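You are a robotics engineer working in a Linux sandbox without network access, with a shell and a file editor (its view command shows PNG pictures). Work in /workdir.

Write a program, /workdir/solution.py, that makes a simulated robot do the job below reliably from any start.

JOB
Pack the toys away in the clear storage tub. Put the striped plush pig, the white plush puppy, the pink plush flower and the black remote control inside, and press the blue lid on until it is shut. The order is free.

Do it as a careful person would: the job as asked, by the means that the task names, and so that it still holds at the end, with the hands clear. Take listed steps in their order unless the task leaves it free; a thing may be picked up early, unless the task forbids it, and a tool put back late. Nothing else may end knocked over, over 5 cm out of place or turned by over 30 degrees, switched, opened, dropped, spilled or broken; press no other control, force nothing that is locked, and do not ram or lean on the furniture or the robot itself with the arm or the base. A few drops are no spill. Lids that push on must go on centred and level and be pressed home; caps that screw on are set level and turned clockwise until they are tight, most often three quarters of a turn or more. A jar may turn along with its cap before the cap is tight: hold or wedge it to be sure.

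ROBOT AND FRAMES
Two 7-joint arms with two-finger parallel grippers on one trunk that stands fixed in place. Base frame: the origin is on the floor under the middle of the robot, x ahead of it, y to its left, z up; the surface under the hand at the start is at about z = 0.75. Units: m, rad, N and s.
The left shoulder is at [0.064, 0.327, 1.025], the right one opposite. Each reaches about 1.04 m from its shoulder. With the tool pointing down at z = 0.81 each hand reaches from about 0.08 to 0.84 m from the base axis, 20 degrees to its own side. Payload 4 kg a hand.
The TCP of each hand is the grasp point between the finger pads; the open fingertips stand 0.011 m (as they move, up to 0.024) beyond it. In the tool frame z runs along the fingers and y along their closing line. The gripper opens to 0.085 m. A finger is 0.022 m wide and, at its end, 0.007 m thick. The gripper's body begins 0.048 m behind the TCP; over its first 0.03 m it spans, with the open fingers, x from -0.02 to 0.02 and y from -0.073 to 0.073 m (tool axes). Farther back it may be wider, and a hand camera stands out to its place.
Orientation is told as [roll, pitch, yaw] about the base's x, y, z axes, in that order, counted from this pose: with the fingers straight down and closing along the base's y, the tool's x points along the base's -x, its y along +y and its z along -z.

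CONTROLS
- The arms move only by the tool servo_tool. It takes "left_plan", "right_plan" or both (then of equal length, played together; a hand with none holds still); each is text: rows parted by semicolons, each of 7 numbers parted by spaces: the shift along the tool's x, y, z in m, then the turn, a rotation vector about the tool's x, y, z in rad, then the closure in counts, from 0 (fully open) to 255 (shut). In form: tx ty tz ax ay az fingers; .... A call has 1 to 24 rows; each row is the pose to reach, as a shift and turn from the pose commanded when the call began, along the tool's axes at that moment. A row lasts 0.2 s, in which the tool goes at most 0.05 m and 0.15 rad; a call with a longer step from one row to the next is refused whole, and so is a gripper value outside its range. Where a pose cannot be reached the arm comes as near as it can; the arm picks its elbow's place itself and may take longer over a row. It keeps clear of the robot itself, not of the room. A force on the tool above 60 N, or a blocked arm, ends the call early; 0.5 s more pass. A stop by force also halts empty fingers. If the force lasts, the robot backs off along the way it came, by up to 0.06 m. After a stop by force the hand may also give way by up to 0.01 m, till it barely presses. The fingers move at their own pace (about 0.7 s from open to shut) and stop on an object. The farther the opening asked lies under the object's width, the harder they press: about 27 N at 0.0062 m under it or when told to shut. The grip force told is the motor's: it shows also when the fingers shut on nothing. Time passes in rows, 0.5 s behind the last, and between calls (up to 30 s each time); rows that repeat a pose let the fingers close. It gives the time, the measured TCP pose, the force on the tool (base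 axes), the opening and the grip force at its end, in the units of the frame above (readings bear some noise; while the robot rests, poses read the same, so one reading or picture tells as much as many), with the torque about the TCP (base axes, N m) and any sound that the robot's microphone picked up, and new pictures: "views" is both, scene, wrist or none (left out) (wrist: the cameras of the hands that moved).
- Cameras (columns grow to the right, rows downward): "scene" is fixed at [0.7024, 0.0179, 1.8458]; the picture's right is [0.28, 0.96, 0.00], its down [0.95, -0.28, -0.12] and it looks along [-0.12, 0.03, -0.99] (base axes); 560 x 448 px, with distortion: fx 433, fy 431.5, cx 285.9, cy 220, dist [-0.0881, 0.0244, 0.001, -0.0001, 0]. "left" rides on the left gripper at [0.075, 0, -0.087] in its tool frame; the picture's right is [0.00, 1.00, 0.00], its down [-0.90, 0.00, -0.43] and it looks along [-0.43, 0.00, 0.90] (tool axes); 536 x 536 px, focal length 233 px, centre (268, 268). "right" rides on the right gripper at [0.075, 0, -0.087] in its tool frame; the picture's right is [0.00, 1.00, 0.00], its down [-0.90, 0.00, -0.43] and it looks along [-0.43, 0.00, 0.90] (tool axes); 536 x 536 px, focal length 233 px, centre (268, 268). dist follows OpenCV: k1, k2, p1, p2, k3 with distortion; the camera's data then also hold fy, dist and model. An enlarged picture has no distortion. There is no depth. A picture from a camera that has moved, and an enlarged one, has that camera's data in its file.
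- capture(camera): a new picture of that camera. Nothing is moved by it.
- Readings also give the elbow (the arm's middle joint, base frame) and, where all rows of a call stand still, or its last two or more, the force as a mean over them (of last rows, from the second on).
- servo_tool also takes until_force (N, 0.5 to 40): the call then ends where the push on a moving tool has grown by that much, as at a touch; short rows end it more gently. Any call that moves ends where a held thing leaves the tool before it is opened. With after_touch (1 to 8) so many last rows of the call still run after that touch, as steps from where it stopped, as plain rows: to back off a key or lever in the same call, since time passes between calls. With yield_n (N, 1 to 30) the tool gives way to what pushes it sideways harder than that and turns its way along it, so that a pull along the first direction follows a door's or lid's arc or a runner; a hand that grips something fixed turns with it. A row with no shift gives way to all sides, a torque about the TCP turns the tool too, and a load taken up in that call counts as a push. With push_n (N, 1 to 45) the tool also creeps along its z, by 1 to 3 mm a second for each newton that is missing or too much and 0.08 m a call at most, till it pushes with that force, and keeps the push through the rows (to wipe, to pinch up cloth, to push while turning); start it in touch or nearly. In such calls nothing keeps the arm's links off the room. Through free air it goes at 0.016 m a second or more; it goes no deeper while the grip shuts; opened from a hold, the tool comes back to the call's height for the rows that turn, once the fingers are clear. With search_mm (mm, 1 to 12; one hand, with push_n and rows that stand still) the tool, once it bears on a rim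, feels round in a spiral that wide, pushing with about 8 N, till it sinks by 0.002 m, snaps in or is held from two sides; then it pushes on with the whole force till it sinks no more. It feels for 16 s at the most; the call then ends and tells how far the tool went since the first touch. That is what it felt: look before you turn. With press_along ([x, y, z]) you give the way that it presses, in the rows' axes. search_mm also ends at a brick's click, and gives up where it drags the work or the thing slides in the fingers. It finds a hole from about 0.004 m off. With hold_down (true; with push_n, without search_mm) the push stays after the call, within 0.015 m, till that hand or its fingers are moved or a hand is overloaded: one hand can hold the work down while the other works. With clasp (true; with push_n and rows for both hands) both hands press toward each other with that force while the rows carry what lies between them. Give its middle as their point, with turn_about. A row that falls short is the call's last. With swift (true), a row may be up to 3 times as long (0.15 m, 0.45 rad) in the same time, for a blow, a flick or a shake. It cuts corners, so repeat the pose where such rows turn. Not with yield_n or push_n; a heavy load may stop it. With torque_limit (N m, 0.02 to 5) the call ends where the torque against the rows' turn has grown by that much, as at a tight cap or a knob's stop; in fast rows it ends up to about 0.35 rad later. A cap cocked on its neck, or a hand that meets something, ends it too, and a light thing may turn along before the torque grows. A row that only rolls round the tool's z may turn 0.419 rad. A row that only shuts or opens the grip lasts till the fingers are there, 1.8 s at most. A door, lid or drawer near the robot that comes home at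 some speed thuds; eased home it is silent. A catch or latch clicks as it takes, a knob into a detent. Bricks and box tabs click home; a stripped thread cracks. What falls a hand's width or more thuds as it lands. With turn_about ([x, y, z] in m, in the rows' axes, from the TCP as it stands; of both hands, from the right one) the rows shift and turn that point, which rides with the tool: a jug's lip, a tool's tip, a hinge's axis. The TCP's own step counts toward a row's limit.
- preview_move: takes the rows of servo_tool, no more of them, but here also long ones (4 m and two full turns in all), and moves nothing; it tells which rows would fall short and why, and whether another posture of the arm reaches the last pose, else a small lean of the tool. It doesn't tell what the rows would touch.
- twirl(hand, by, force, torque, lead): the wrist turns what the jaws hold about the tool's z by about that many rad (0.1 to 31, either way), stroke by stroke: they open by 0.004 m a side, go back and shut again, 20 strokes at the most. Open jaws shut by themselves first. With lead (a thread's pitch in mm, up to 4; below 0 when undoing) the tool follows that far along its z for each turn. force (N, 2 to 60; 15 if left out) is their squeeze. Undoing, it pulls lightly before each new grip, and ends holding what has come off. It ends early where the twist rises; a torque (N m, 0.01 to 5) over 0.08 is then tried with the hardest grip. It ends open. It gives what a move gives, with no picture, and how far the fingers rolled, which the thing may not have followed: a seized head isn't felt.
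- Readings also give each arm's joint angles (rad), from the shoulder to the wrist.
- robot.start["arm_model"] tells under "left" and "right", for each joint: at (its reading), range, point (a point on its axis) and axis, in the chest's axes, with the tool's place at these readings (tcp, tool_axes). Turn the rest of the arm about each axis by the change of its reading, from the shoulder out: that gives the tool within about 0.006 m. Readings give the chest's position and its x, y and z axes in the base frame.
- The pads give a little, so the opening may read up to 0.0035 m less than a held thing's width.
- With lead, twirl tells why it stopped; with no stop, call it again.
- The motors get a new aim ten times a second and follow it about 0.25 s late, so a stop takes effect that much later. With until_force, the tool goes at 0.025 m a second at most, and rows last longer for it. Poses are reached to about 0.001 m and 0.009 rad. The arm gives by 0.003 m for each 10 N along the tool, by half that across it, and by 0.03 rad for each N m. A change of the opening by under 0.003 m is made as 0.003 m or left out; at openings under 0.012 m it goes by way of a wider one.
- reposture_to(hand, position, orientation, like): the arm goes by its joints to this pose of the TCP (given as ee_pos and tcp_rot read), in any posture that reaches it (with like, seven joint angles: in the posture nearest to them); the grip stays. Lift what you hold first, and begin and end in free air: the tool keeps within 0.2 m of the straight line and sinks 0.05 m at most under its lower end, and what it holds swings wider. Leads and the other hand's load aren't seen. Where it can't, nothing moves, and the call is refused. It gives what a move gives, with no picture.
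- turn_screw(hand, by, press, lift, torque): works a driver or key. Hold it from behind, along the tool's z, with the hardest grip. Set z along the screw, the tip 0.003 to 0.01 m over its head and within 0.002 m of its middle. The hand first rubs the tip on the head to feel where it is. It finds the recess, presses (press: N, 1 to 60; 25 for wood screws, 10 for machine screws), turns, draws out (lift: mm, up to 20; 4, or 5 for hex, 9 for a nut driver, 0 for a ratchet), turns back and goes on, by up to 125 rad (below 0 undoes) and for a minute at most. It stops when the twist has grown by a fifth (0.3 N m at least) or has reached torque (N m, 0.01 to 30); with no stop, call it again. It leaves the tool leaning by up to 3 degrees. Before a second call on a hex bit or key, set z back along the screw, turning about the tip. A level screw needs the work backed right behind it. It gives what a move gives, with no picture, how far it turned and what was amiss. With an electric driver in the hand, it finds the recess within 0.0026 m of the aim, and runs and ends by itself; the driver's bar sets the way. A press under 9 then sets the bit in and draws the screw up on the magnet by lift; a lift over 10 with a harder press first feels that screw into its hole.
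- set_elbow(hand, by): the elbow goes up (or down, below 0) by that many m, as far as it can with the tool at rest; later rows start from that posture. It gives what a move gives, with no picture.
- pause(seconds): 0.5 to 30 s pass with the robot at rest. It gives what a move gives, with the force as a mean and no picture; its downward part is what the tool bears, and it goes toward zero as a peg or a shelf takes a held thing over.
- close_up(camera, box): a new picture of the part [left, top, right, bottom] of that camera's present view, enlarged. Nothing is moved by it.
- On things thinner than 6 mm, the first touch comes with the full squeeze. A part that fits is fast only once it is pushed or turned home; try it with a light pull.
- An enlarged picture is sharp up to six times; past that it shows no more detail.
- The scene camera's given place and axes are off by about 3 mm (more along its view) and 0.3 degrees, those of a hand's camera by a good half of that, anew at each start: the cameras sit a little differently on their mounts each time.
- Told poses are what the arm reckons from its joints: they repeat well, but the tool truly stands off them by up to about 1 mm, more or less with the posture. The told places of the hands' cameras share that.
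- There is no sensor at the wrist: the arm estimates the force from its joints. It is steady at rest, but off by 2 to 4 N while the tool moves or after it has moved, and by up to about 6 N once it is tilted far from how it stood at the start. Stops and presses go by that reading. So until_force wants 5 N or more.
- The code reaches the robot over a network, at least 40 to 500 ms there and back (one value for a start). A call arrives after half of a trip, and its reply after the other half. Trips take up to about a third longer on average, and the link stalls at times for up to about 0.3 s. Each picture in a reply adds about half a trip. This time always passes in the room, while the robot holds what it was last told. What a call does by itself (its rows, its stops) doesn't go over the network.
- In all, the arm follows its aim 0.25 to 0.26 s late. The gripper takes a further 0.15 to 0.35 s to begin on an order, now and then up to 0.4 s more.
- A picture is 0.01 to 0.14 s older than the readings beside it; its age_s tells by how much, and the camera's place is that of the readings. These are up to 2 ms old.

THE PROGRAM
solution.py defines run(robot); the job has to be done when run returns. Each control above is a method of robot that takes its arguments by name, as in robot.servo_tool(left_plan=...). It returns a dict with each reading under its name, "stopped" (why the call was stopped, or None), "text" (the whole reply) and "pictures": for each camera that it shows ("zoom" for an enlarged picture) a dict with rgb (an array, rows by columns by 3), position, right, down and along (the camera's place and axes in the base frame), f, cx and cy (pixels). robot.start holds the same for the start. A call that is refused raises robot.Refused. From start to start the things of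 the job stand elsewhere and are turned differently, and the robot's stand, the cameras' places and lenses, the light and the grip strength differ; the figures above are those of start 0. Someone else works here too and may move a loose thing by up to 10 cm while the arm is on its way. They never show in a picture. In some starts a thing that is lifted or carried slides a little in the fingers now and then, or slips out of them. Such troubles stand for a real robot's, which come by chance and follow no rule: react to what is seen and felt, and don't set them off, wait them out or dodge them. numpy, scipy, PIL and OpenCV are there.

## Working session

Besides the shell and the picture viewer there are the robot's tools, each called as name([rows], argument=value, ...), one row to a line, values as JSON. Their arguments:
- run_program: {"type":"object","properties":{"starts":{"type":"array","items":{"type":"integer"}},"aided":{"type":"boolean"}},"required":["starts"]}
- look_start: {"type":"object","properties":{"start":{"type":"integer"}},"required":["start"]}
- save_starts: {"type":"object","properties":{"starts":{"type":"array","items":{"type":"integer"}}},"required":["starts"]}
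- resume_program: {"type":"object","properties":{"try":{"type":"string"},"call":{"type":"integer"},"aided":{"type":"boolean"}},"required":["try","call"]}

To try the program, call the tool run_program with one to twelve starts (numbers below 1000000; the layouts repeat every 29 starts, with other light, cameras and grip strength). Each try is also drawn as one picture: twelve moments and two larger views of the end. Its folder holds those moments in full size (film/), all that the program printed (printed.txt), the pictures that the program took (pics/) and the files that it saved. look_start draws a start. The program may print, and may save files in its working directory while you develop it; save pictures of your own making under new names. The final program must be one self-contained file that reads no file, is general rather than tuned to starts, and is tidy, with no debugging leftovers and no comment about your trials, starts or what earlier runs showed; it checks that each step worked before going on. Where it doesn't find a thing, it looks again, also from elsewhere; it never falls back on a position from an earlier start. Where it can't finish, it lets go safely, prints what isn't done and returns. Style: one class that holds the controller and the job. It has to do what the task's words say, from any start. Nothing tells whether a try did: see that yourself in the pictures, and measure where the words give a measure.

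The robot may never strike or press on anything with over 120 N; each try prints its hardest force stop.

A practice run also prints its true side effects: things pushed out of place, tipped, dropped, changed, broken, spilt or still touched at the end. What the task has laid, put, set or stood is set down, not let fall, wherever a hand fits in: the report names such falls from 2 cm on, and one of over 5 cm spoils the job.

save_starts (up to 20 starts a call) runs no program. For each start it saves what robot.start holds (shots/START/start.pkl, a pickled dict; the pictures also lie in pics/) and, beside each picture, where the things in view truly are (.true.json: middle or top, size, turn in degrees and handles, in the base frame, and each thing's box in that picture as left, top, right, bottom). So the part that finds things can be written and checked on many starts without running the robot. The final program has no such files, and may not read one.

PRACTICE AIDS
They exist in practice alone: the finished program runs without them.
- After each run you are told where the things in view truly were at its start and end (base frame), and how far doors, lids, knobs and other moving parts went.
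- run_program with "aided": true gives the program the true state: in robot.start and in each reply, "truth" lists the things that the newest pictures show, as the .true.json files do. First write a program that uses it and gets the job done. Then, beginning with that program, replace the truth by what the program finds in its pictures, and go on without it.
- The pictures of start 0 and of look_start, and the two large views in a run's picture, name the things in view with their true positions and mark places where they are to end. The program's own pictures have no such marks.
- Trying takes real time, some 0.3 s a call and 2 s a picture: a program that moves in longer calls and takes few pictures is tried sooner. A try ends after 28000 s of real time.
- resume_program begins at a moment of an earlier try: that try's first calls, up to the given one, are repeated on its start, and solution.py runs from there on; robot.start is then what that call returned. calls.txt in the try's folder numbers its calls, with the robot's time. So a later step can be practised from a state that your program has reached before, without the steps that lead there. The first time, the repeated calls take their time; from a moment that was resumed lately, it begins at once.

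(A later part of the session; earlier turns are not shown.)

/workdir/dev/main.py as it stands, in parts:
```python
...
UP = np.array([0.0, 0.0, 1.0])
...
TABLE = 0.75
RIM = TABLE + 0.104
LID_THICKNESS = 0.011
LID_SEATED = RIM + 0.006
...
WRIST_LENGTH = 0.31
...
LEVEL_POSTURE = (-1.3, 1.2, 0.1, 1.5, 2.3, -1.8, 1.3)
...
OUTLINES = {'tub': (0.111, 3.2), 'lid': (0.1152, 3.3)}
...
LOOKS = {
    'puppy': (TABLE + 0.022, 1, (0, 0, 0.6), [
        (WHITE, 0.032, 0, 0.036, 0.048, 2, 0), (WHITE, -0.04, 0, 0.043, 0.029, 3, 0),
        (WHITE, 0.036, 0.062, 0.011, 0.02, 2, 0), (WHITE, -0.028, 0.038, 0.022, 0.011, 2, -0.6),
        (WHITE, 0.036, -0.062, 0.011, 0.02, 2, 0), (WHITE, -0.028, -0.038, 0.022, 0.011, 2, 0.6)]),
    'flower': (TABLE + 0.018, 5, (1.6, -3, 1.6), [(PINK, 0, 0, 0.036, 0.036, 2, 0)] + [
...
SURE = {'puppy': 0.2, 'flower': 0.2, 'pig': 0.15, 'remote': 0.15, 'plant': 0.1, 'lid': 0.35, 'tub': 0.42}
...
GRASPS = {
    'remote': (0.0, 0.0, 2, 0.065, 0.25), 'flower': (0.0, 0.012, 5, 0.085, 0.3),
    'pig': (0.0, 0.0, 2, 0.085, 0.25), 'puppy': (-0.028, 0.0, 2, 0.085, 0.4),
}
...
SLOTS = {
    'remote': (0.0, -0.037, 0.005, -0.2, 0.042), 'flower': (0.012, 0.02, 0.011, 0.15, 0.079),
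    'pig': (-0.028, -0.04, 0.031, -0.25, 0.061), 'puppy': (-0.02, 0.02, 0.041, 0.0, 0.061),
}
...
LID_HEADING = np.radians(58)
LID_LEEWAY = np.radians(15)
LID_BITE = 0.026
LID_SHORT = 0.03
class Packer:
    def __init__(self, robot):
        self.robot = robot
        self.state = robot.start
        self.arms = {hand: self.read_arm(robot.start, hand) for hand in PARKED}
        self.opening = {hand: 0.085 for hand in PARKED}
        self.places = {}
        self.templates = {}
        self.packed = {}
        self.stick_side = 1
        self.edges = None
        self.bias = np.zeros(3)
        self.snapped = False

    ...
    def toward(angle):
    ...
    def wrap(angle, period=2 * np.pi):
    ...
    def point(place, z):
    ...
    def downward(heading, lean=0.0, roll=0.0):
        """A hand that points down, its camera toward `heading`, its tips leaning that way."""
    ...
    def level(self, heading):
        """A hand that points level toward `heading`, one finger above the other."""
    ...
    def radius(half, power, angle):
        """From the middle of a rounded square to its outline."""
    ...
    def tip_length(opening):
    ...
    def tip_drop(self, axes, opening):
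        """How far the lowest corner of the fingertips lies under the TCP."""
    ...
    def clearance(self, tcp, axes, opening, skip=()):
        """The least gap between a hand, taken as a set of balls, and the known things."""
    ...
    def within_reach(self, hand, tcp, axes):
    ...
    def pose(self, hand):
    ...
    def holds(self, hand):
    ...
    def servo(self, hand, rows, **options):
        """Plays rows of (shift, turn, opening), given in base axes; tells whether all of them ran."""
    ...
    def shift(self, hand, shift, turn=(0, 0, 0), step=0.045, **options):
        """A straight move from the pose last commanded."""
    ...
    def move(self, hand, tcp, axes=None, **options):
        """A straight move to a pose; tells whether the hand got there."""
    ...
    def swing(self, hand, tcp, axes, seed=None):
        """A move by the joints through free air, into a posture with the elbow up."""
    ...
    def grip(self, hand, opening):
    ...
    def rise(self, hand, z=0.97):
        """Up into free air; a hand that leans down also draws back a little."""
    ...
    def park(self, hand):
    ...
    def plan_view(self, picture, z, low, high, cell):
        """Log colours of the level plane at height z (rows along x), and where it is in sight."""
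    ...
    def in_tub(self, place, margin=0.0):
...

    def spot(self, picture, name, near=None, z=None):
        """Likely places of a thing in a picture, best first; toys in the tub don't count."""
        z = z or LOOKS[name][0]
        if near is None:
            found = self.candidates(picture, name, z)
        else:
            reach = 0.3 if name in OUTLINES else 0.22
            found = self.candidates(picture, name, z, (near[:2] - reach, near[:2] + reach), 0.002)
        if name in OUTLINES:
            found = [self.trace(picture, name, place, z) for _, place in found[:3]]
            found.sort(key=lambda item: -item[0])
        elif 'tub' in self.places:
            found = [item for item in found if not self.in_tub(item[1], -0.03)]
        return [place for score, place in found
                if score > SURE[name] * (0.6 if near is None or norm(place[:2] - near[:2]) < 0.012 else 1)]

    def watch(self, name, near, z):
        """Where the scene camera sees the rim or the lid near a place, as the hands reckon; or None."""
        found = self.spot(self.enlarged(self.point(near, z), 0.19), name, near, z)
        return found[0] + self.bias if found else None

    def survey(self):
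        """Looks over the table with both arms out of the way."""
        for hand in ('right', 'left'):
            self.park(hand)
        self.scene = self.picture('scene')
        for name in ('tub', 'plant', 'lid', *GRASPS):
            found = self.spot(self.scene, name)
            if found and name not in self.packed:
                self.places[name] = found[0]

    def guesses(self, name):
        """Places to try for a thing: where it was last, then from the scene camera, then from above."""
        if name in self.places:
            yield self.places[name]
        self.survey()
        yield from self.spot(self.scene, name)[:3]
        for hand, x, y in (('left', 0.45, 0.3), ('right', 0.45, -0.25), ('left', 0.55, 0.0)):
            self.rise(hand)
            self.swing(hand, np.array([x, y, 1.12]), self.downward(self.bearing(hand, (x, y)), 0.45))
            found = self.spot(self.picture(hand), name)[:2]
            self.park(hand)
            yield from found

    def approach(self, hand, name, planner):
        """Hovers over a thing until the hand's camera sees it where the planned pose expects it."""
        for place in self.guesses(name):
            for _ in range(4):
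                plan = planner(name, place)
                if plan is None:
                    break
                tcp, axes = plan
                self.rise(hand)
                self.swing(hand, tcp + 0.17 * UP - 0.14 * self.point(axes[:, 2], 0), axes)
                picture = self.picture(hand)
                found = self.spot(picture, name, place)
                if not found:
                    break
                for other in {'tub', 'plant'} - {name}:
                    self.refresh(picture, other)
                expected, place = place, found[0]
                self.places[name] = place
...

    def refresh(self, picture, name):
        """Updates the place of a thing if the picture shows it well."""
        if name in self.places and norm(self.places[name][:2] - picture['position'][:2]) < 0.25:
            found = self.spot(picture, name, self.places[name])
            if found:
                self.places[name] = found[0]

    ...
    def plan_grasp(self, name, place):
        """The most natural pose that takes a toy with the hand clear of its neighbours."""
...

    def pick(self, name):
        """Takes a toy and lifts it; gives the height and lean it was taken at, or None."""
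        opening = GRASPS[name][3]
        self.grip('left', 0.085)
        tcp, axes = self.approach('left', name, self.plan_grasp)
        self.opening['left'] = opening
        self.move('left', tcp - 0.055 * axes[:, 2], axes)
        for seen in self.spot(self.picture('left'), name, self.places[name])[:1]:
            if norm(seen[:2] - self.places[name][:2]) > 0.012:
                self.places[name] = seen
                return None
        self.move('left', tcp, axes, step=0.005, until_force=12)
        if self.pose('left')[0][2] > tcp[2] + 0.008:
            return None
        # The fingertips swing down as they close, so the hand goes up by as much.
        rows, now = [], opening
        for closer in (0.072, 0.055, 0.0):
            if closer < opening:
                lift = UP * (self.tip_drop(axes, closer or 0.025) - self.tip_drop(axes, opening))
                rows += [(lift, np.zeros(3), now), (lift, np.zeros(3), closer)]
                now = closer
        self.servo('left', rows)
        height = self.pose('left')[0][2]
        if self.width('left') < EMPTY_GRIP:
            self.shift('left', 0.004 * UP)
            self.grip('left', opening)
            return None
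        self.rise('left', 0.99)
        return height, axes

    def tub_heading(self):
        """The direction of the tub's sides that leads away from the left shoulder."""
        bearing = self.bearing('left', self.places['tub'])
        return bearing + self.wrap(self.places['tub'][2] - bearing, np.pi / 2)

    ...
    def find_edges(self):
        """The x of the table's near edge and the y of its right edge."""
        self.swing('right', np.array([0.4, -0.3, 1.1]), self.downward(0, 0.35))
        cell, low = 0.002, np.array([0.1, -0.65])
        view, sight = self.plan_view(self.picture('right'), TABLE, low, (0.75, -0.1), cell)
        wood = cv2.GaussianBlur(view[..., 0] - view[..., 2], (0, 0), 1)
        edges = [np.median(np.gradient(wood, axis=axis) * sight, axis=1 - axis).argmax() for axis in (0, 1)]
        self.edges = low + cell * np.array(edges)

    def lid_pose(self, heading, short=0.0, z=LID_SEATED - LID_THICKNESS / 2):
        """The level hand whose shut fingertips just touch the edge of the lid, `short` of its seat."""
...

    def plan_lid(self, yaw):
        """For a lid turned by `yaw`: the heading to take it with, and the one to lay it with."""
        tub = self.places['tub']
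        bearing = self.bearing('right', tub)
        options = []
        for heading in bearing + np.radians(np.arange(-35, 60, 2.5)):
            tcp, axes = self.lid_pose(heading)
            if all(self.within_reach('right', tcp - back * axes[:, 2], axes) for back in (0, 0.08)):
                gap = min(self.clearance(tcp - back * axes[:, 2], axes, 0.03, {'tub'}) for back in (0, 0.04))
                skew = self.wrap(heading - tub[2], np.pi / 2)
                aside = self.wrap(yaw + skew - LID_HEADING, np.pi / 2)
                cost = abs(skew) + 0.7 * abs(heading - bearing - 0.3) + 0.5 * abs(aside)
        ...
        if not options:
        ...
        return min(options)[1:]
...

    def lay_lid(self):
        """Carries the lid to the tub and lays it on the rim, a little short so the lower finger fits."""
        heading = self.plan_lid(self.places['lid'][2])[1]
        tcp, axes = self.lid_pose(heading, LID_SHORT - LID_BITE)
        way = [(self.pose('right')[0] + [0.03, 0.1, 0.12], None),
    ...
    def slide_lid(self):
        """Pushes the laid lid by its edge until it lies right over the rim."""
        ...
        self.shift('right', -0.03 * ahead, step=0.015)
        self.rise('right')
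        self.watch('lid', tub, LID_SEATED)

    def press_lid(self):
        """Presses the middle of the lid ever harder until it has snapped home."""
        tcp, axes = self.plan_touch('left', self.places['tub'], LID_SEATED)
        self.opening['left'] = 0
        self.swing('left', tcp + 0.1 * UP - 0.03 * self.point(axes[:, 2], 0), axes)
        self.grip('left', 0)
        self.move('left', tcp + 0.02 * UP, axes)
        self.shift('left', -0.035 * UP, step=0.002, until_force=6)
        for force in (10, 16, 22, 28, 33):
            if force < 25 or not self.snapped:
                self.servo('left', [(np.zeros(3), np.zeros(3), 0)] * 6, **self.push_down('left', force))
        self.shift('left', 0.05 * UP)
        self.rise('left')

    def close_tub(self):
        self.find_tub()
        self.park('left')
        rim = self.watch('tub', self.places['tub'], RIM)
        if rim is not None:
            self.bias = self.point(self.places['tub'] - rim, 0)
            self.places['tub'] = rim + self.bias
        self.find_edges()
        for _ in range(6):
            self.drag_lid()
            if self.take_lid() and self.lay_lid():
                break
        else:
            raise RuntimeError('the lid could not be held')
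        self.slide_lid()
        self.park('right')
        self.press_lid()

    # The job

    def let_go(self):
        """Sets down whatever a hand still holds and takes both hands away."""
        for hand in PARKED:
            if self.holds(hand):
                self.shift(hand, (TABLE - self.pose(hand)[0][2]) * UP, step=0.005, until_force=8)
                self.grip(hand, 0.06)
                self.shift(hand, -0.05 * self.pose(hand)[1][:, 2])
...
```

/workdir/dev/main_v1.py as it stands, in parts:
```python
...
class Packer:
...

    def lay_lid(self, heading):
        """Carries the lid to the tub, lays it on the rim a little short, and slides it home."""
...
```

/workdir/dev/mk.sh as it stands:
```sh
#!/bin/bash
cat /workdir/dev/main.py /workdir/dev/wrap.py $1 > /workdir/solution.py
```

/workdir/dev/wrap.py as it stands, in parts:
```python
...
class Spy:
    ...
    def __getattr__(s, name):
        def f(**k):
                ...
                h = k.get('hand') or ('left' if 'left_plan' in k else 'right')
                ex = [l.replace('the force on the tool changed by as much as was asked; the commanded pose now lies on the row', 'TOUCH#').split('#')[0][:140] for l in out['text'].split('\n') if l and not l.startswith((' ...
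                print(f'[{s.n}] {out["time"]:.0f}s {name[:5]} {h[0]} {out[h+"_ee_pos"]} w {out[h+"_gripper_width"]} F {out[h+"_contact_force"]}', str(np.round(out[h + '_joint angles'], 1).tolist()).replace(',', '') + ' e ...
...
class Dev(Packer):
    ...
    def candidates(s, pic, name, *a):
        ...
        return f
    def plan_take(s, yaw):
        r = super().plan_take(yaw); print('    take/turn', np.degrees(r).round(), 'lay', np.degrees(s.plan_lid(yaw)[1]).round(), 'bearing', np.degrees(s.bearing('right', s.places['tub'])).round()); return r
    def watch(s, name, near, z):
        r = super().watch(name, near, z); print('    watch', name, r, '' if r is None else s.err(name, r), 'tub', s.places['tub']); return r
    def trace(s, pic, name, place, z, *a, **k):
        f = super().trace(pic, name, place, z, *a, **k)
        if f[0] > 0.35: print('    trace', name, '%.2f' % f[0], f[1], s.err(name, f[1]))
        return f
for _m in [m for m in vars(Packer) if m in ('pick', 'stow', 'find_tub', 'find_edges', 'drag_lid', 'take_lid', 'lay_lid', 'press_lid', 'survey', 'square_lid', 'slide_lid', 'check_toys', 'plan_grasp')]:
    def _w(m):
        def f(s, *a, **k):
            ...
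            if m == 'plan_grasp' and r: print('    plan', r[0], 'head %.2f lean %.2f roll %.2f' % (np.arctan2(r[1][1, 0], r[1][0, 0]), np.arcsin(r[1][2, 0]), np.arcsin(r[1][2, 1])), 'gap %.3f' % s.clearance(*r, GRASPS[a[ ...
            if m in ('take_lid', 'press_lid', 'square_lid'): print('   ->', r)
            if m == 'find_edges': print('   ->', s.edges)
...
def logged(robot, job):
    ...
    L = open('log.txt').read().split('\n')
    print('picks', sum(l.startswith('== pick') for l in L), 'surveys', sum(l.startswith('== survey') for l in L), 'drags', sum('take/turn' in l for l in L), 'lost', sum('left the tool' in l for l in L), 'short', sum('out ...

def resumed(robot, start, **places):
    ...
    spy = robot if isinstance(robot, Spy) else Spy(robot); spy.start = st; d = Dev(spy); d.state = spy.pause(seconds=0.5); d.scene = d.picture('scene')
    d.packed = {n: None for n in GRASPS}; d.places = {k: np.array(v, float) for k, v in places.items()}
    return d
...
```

```bash
cd /workdir; cp dev/main.py dev/main_v2.py; python3 - <<'EOF'
s=open('dev/main.py').read()
def rep(a,b,new):
    global s
    i=s.index(a); j=s.index(b,i)
    s=s[:i]+new+s[j:]
def sub(a,new):
    global s
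    assert s.count(a)==1,(a,s.count(a))
    s=s.replace(a,new)
sub("LID_LEEWAY = np.radians(15)\n","")
sub("self.packed = {}","self.packed = set()")
rep("    def spot(self","    def watch(self",'''    def spot(self, picture, name, near=None, z=None):
        """Likely places of a thing in a picture, best first; toys in the tub don't count."""
        z = z or LOOKS[name][0]
        if near is None:
            found = self.candidates(picture, name, z)
        else:
            reach = 0.3 if name in OUTLINES else 0.22
            found = self.candidates(picture, name, z, (near[:2] - reach, near[:2] + reach), 0.002)
        if name in OUTLINES:
            found = [self.trace(picture, name, place, z) for _, place in found[:3]]
            found.sort(key=lambda item: -item[0])
        else:
            found = [item for item in found if not self.occupied(item[1], name)]
        return [place for score, place in found if score > SURE[name] * (
            0.6 if name not in self.packed and (near is None or norm(place[:2] - near[:2]) < 0.012) else 1)]

    def occupied(self, place, name):
        """Whether another known thing stands at a place."""
        return any(self.in_tub(place, -0.03) if other == 'tub' else norm(place[:2] - known[:2]) < 0.045
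                   for other, known in self.places.items() if other != name)

''')
rep("    def survey(self","    def refresh(self",'''    def survey(self):
        """Looks over the table with both arms out of the way."""
        for hand in ('right', 'left'):
            self.park(hand)
        self.scene = self.picture('scene')
        self.places = {name: self.places[name] for name in OUTLINES if name in self.places}
        for name in ('tub', 'lid', 'plant', 'puppy', 'flower', 'pig', 'remote'):
            for place in self.spot(self.scene, name)[:1]:
                self.places[name] = place

    def guesses(self, name):
        """Places to try for a thing: where it was last, then from the scene camera, then from above."""
        if name in self.places:
            yield self.places[name]
        self.survey()
        yield from self.spot(self.scene, name)[:3]
        if name in self.packed:
            return
        for hand, x, y in (('left', 0.45, 0.3), ('right', 0.45, -0.25), ('left', 0.55, 0.0)):
            self.rise(hand)
            self.swing(hand, np.array([x, y, 1.12]), self.downward(self.bearing(hand, (x, y)), 0.45))
            found = self.spot(self.picture(hand), name)[:2]
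            self.park(hand)
            yield from found

    def find(self, hand, name):
        """Brings a hand to just short of the tub or the lid and measures it from there."""
        for place in self.guesses(name):
            for _ in range(3):
                self.overlook(hand, place)
                found = self.spot(self.picture(hand), name, place)
                if not found:
                    break
                expected, place = place, found[0]
                self.places[name] = place
                if norm(place[:2] - expected[:2]) < 0.03:
                    return place
        raise RuntimeError(f'the {name} was not found')

    def overlook(self, hand, place):
        """Takes a hand to where its camera looks down on a place."""
        bearing = self.bearing(hand, place)
        for lean in (0.45, 0.3, 0.15, 0):
            tcp, axes = self.point(place, 0.99) - 0.35 * lean * self.toward(bearing), self.downward(bearing, lean)
            if norm(tcp - WRIST_LENGTH * axes[:, 2] - self.arms[hand]['points'][1]) > 0.31:
                break
        self.rise(hand)
        self.swing(hand, tcp, axes)

''')
sub("    def pick(self, name):",'''    def hover(self, tcp, axes):
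        self.rise('left')
        self.swing('left', tcp + 0.17 * UP - 0.14 * self.point(axes[:, 2], 0), axes)

    def approach(self, name):
        """Hovers over a toy until the hand's camera sees it as expected; gives the grasp, or None."""
        self.grip('left', 0.085)
        for place in self.guesses(name):
            grasp = self.plan_grasp(name, place)
            for _ in range(4):
                if grasp is None:
                    break
                self.hover(*grasp)
                picture = self.picture('left')
                found = self.spot(picture, name, place)
                if not found:
                    break
                self.places[name] = found[0]
                for other in ('tub', 'plant'):
                    self.refresh(picture, other)
                grasp = self.plan_grasp(name, found[0])
                if grasp and norm(found[0][:2] - place[:2]) < 0.025:
                    if np.trace(grasp[1] @ self.pose('left')[1].T) < 2.7:
                        self.hover(*grasp)
                    return grasp
                place = found[0]
        self.places.pop(name, None)
        return None

    def pick(self, name):''')
rep("    def pick(self, name):","        self.move('left', tcp, axes, step=0.005, until_force=12)",'''    def pick(self, name, tcp, axes, wary):
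        """Takes a toy and lifts it; gives the height and lean it was taken at, or None."""
        opening, place = GRASPS[name][3], self.places[name]
        self.opening['left'] = opening
        self.move('left', tcp - 0.055 * axes[:, 2], axes)
        seen = self.spot(self.picture('left'), name, place)
        if wary and not any(norm(other[:2] - place[:2]) < 0.012 for other in seen[:2]):
            self.places[name] = seen[0] if seen else place
            return None
''')
rep("    def tub_heading(self):","    # Lid\n",'''    def plan_slot(self, name, height, taken, forward):
        """The pose that lays a toy, held as it was taken, into its place in the tub."""
        along, across, bed, roll, _ = SLOTS[name]
        tub = self.places['tub']
        heading = self.bearing('left', tub) + self.wrap(tub[2] - self.bearing('left', tub), np.pi / 2)
        along *= {'pig': self.stick_side, 'puppy': forward}.get(name, 1)
        tcp = self.point(tub, height + bed) + along * self.toward(heading) + across * self.toward(heading + np.pi / 2)
        lean = np.clip(np.arcsin(taken[2, 0]), 0, 0.4) + (0.1 if name == 'puppy' else 0)
        while lean < 0.7 and not self.within_reach('left', tcp, self.downward(heading, lean, roll)):
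            lean += 0.05
        return tcp, self.downward(heading, lean, roll)

    def stow(self, name, height, taken):
        """Lays the held toy into the tub; tells whether it was still in the hand by then."""
        forward = np.sign(taken[:, 0] @ self.toward(self.places[name][2]))
        for last in (False, False, True):
            if not self.holds('left'):
                return False
            tub = self.find('left', 'tub')
            tcp, axes = self.plan_slot(name, height, taken, forward)
            for goal in (self.point(tcp - 0.03 * axes[:, 2], 0.96), self.point(tcp, 0.9)):
                if self.holds('left'):
                    self.move('left', goal, axes)
            score, seen = self.trace(self.picture('left'), 'tub', tub, RIM)
            if self.holds('left') and (last or score > 0.15 and norm(seen[:2] - tub[:2]) < 0.015):
                self.move('left', tcp, axes, step=0.005, until_force=8)
                if self.pose('left')[0][2] < tcp[2] + 0.025:
                    break
        if not self.holds('left'):
            return False
        self.grip('left', SLOTS[name][4])
        self.shift('left', -0.05 * axes[:, 2], step=0.015)
        self.rise('left')
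        if name == 'remote':
            self.stick_side = forward
        return True

    def pack(self, name):
        """Brings a toy into the tub. One that slips out over it counts as packed unless seen outside."""
        before = None
        for _ in range(7):
            grasp = self.approach(name)
            if grasp is None:
                break
            self.packed.discard(name)
            wary = before is None or norm(self.places[name][:2] - before[:2]) > 0.008
            before = self.places[name]
            held = self.pick(name, *grasp, wary)
            if held:
                laid = self.stow(name, *held)
                self.places[name] = self.point(self.pose('left')[0], 0)
                if self.in_tub(self.places[name], 0.04):
                    self.packed.add(name)
                    del self.places[name]
                if laid:
                    break
        if name not in self.packed:
            raise RuntimeError(f'the {name} could not be taken')

    def pack_toys(self):
        self.survey()
        for name in GRASPS:
            self.pack(name)
        self.survey()
        for name in GRASPS:
            if name in self.places:
                self.pack(name)

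''')
sub('''        self.swing('right', np.array([0.4, -0.3, 1.1]), self.downward(0, 0.35))
        cell, low = 0.002, np.array([0.1, -0.65])
        view, sight = self.plan_view(self.picture('right'), TABLE, low, (0.75, -0.1), cell)
        wood = cv2.GaussianBlur(view[..., 0] - view[..., 2], (0, 0), 1)
        edges = [np.median(np.gradient(wood, axis=axis) * sight, axis=1 - axis).argmax() for axis in (0, 1)]
        self.edges = low + cell * np.array(edges)
''','''        self.swing('right', np.array([0.33, -0.3, 1.1]), self.downward(0, 0.2))
        cell, low = 0.002, np.array([0.1, -0.65])
        view, sight = self.plan_view(self.picture('right'), TABLE, low, (0.65, -0.15), cell)
        wood = cv2.GaussianBlur(view[..., 0] - view[..., 2], (0, 0), 1)
        along, across = np.where(sight, np.gradient(wood), 0)
        right = np.median(across, axis=0).argmax()
        near = np.percentile(along[:, right:], 60, axis=1).argmax()
        self.edges = low + cell * np.array([near, right])
''')
rep("    def plan_lid(self, yaw):","    def lay_lid(self):",'''    def plan_lid(self):
        """The heading with which the right hand best lays the lid on the tub."""
        tub = self.places['tub']
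        bearing = self.bearing('right', tub)
        options = []
        for heading in bearing + np.radians(np.arange(-35, 60, 2.5)):
            tcp, axes = self.lid_pose(heading)
            if all(self.within_reach('right', tcp - back * axes[:, 2], axes) for back in (0, 0.08)):
                gap = min(self.clearance(tcp - back * axes[:, 2], axes, 0.03, {'tub'}) for back in (0, 0.04))
                cost = abs(self.wrap(heading - tub[2], np.pi / 2)) + 0.7 * abs(heading - bearing - 0.3)
                options.append((cost + 100 * max(0, 0.02 - gap), heading))
        if not options:
            raise RuntimeError('the tub is out of reach')
        return min(options)[1]

    def over_tips(self, point, axes):
        """The TCP that has the open fingertips at a point."""
        return point + self.tip_drop(axes, 0.085) * UP - self.tip_length(0.085) * self.point(axes[:, 2], 0)

    def push_down(self, hand, force):
        """The options that make a call push straight down with this force."""
        return {'push_n': force, 'press_along': list(-self.pose(hand)[1][2])}

    def touch_lid(self, hand, z, force, aside=0.0):
        """Sets both fingertips on the lid's top, expected at height z, and bears on it."""
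        place = self.places['lid']
        for lean in np.arange(-0.15, 0.9, 0.05):
            axes = self.downward(self.bearing(hand, place) + aside, lean)
            tcp = self.over_tips(self.point(place, z), axes)
            if self.within_reach(hand, tcp + 0.04 * UP, axes):
                break
        self.opening[hand] = 0.085
        self.move(hand, tcp + 0.04 * UP, axes)
        self.move(hand, tcp + 0.015 * UP, axes, step=0.005, until_force=10)
        if self.shift(hand, -0.027 * UP, step=0.003, until_force=6):
            return False
        return self.bear(hand, force)

    def bear(self, hand, force):
        return self.servo(hand, [(np.zeros(3), np.zeros(3), 0.085)] * 5, **self.push_down(hand, force))

    def drag_lid(self, hand, way, turn, z, force):
        """Slides and turns the lid under both fingertips."""
        if self.touch_lid(hand, z, force, -turn / 2):
            self.shift(hand, way, turn * UP, step=0.018, **self.push_down(hand, force))
            self.places['lid'] = self.places['lid'] + [*way[:2], turn]
        self.shift(hand, 0.04 * UP)

    def push_lid(self, distance):
        """Pushes the lid along y by its edge: under a finger's weight its skirt catches on the table's trim."""
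        place, ahead = self.places['lid'], np.sign(distance) * np.array([0, 1.0, 0])
        angles = np.array([-0.38, 0.38]) - ahead[1] * np.pi / 2
        one, other = (self.radius(*OUTLINES['lid'], angle - place[2]) * self.toward(angle) for angle in angles)
        outward = np.arctan2(one[0] - other[0], other[1] - one[1])
        axes = self.downward(outward, 0.2)
        tcp = self.over_tips(self.point(place, TABLE + 0.0035) + (one + other) / 2 + 0.01 * self.toward(outward), axes)
        self.opening['right'] = 0.085
        self.move('right', tcp - 0.015 * ahead + 0.035 * UP, axes)
        if self.move('right', tcp - 0.015 * ahead, axes, step=0.005, until_force=10):
            self.move('right', tcp + abs(distance) * ahead, axes, step=0.01)
            self.places['lid'] = place + distance * np.array([0, 1, 0])
        self.shift('right', 0.04 * UP - 0.01 * ahead, step=0.02)

    def bring_lid_to_edge(self, skew):
        """Slides the lid until it stands out over the table's right edge; gives the heading to take it with."""
        for _ in range(8):
            place = self.find('right', 'lid')
            turn = self.wrap(LID_HEADING - skew - place[2], np.pi / 2)
            way = self.point(self.edges + [0.21, 0.16] - place[:2], 0)
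            if abs(way[0]) < 0.04 and abs(turn) < 0.17:
                reach = self.radius(*OUTLINES['lid'], skew) - LID_BITE
                rest = self.edges[1] + reach * np.sin(LID_HEADING - turn) - 0.025 - place[1]
                if abs(rest) < 0.008:
                    return LID_HEADING - turn
                self.push_lid(rest)
            elif way[1] > 0.033:
                self.push_lid(way[1])
            else:
                self.drag_lid('right', way, turn, TABLE + LID_THICKNESS, 12)
        raise RuntimeError('the lid could not be slid to the edge')

    def take_lid(self, heading):
        """Takes the lid by its faces at the table's edge; tells whether it is held."""
        place = self.places['lid']
        ahead, axes = self.toward(heading), self.level(heading)
        back = self.radius(*OUTLINES['lid'], heading - place[2]) + self.tip_length(LID_THICKNESS) - LID_BITE
        tcp = self.point(place, TABLE + LID_THICKNESS / 2) - back * ahead
        self.opening['right'] = 0.04
        self.swing('right', tcp - 0.045 * ahead + 0.19 * UP, axes, LEVEL_POSTURE)
        self.move('right', tcp - 0.045 * ahead, axes)
        seen = self.watch('lid', place, LOOKS['lid'][0])
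        if seen is not None and norm(seen[:2] - place[:2]) > 0.02:
            self.places['lid'] = seen
            return False
        self.move('right', tcp, axes, step=0.005, until_force=10)
        self.grip('right', 0)
        if self.holds('right'):
            self.shift('right', 0.03 * UP, step=0.015)
        if self.holds('right'):
            return True
        self.grip('right', 0.04)
        self.shift('right', -0.05 * ahead, step=0.02)
        return False

''')
sub('''    def lay_lid(self):''','''    def lay_lid(self, heading):''')
sub('''        heading = self.plan_lid(self.places['lid'][2])[1]
''','')
rep("        self.rise('right')\n        self.watch('lid', tub, LID_SEATED)","    # The job",'''
    def press_lid(self):
        """Squares the lid up if it lies askew, then presses it ever harder until it has snapped home."""
        for _ in range(4):
            self.park('right')
            tub, lid = self.places['tub'], self.watch('lid', self.places['tub'], LID_SEATED)
            if lid is None:
                raise RuntimeError('the lid is not on the tub')
            self.places['lid'] = lid
            way, turn = self.point(tub - lid, 0), self.wrap(tub[2] - lid[2], np.pi / 2)
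            self.overlook('left', lid)
            if norm(way) > 0.007 or abs(turn) > 0.09:
                self.drag_lid('left', way, turn, LID_SEATED, 7)
            elif self.touch_lid('left', LID_SEATED, 10):
                for force in (16, 22, 28, 33):
                    if force < 25 or not self.snapped:
                        self.bear('left', force)
                self.shift('left', 0.04 * UP)
                if self.snapped:
                    return
            self.park('left')

    def close_tub(self):
        tub = self.find('left', 'tub')
        self.park('left')
        rim = self.watch('tub', tub, RIM)
        if rim is not None:
            self.bias = self.point(tub - rim, 0)
            self.places['tub'] = rim + self.bias
        self.find_edges()
        for _ in range(5):
            heading = self.plan_lid()
            if self.take_lid(self.bring_lid_to_edge(heading - self.places['tub'][2])) and self.lay_lid(heading):
                break
        else:
            raise RuntimeError('the lid could not be held')
        self.slide_lid()
        self.press_lid()

''')
sub('''            self.survey()
            for name in GRASPS:
                self.pack(name)
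            self.close_tub()''','''            self.pack_toys()
            self.close_tub()''')
open('dev/main.py','w').write(s)

w=open('dev/wrap.py').read()
w=w.replace("if l and not l.startswith(('stops so far', 'hardest press',","if l and not l.startswith(('stops so far', 'hardest press',")
i=w.index("    def plan_take(s, yaw):"); j=w.index("    def watch(s")
w=w[:i]+w[j:]
w=w.replace("('pick', 'stow', 'find_tub', 'find_edges', 'drag_lid', 'take_lid', 'lay_lid', 'press_lid', 'survey', 'square_lid', 'slide_lid', 'check_toys', 'plan_grasp')","('pick', 'stow', 'find', 'approach', 'find_edges', 'drag_lid', 'push_lid', 'plan_lid', 'take_lid', 'lay_lid', 'press_lid', 'survey', 'slide_lid', 'plan_grasp')")
w=w.replace("('take_lid', 'press_lid', 'square_lid')","('take_lid', 'plan_lid', 'lay_lid')")
w=w.replace("'drags', sum('take/turn' in l for l in L)","'stowlooks', sum(l.startswith(\"== find ['left\") for l in L), 'drags', sum(l.startswith('== drag') for l in L), 'pushes', sum(l.startswith('== push') for l in L), 'takes', sum(l.startswith('== take') for l in L)")
w=w.replace("d.packed = {n: None for n in GRASPS}","d.packed = set(GRASPS)")
w=w.replace("if f[0] > 0.35: print('    trace'","if f[0] > 0.35 or pic['position'][2] < 1.04: print('    trace' if pic['position'][2] > 1.04 else '    lowtrc'")
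open('dev/wrap.py','w').write(w)
EOF
grep -n "stops so far" dev/wrap.py | cut -c1-120; python3 -c "
import ast;ast.parse(open('dev/main.py').read())"; python3 -m pyflakes dev/main.py 2>&1 | head; dev/mk.sh
```

```text
28:                ex = [l.replace('the force on the tool changed by as much as was asked; the commanded pose now lies o
python3.13: No module named pyflakes
```

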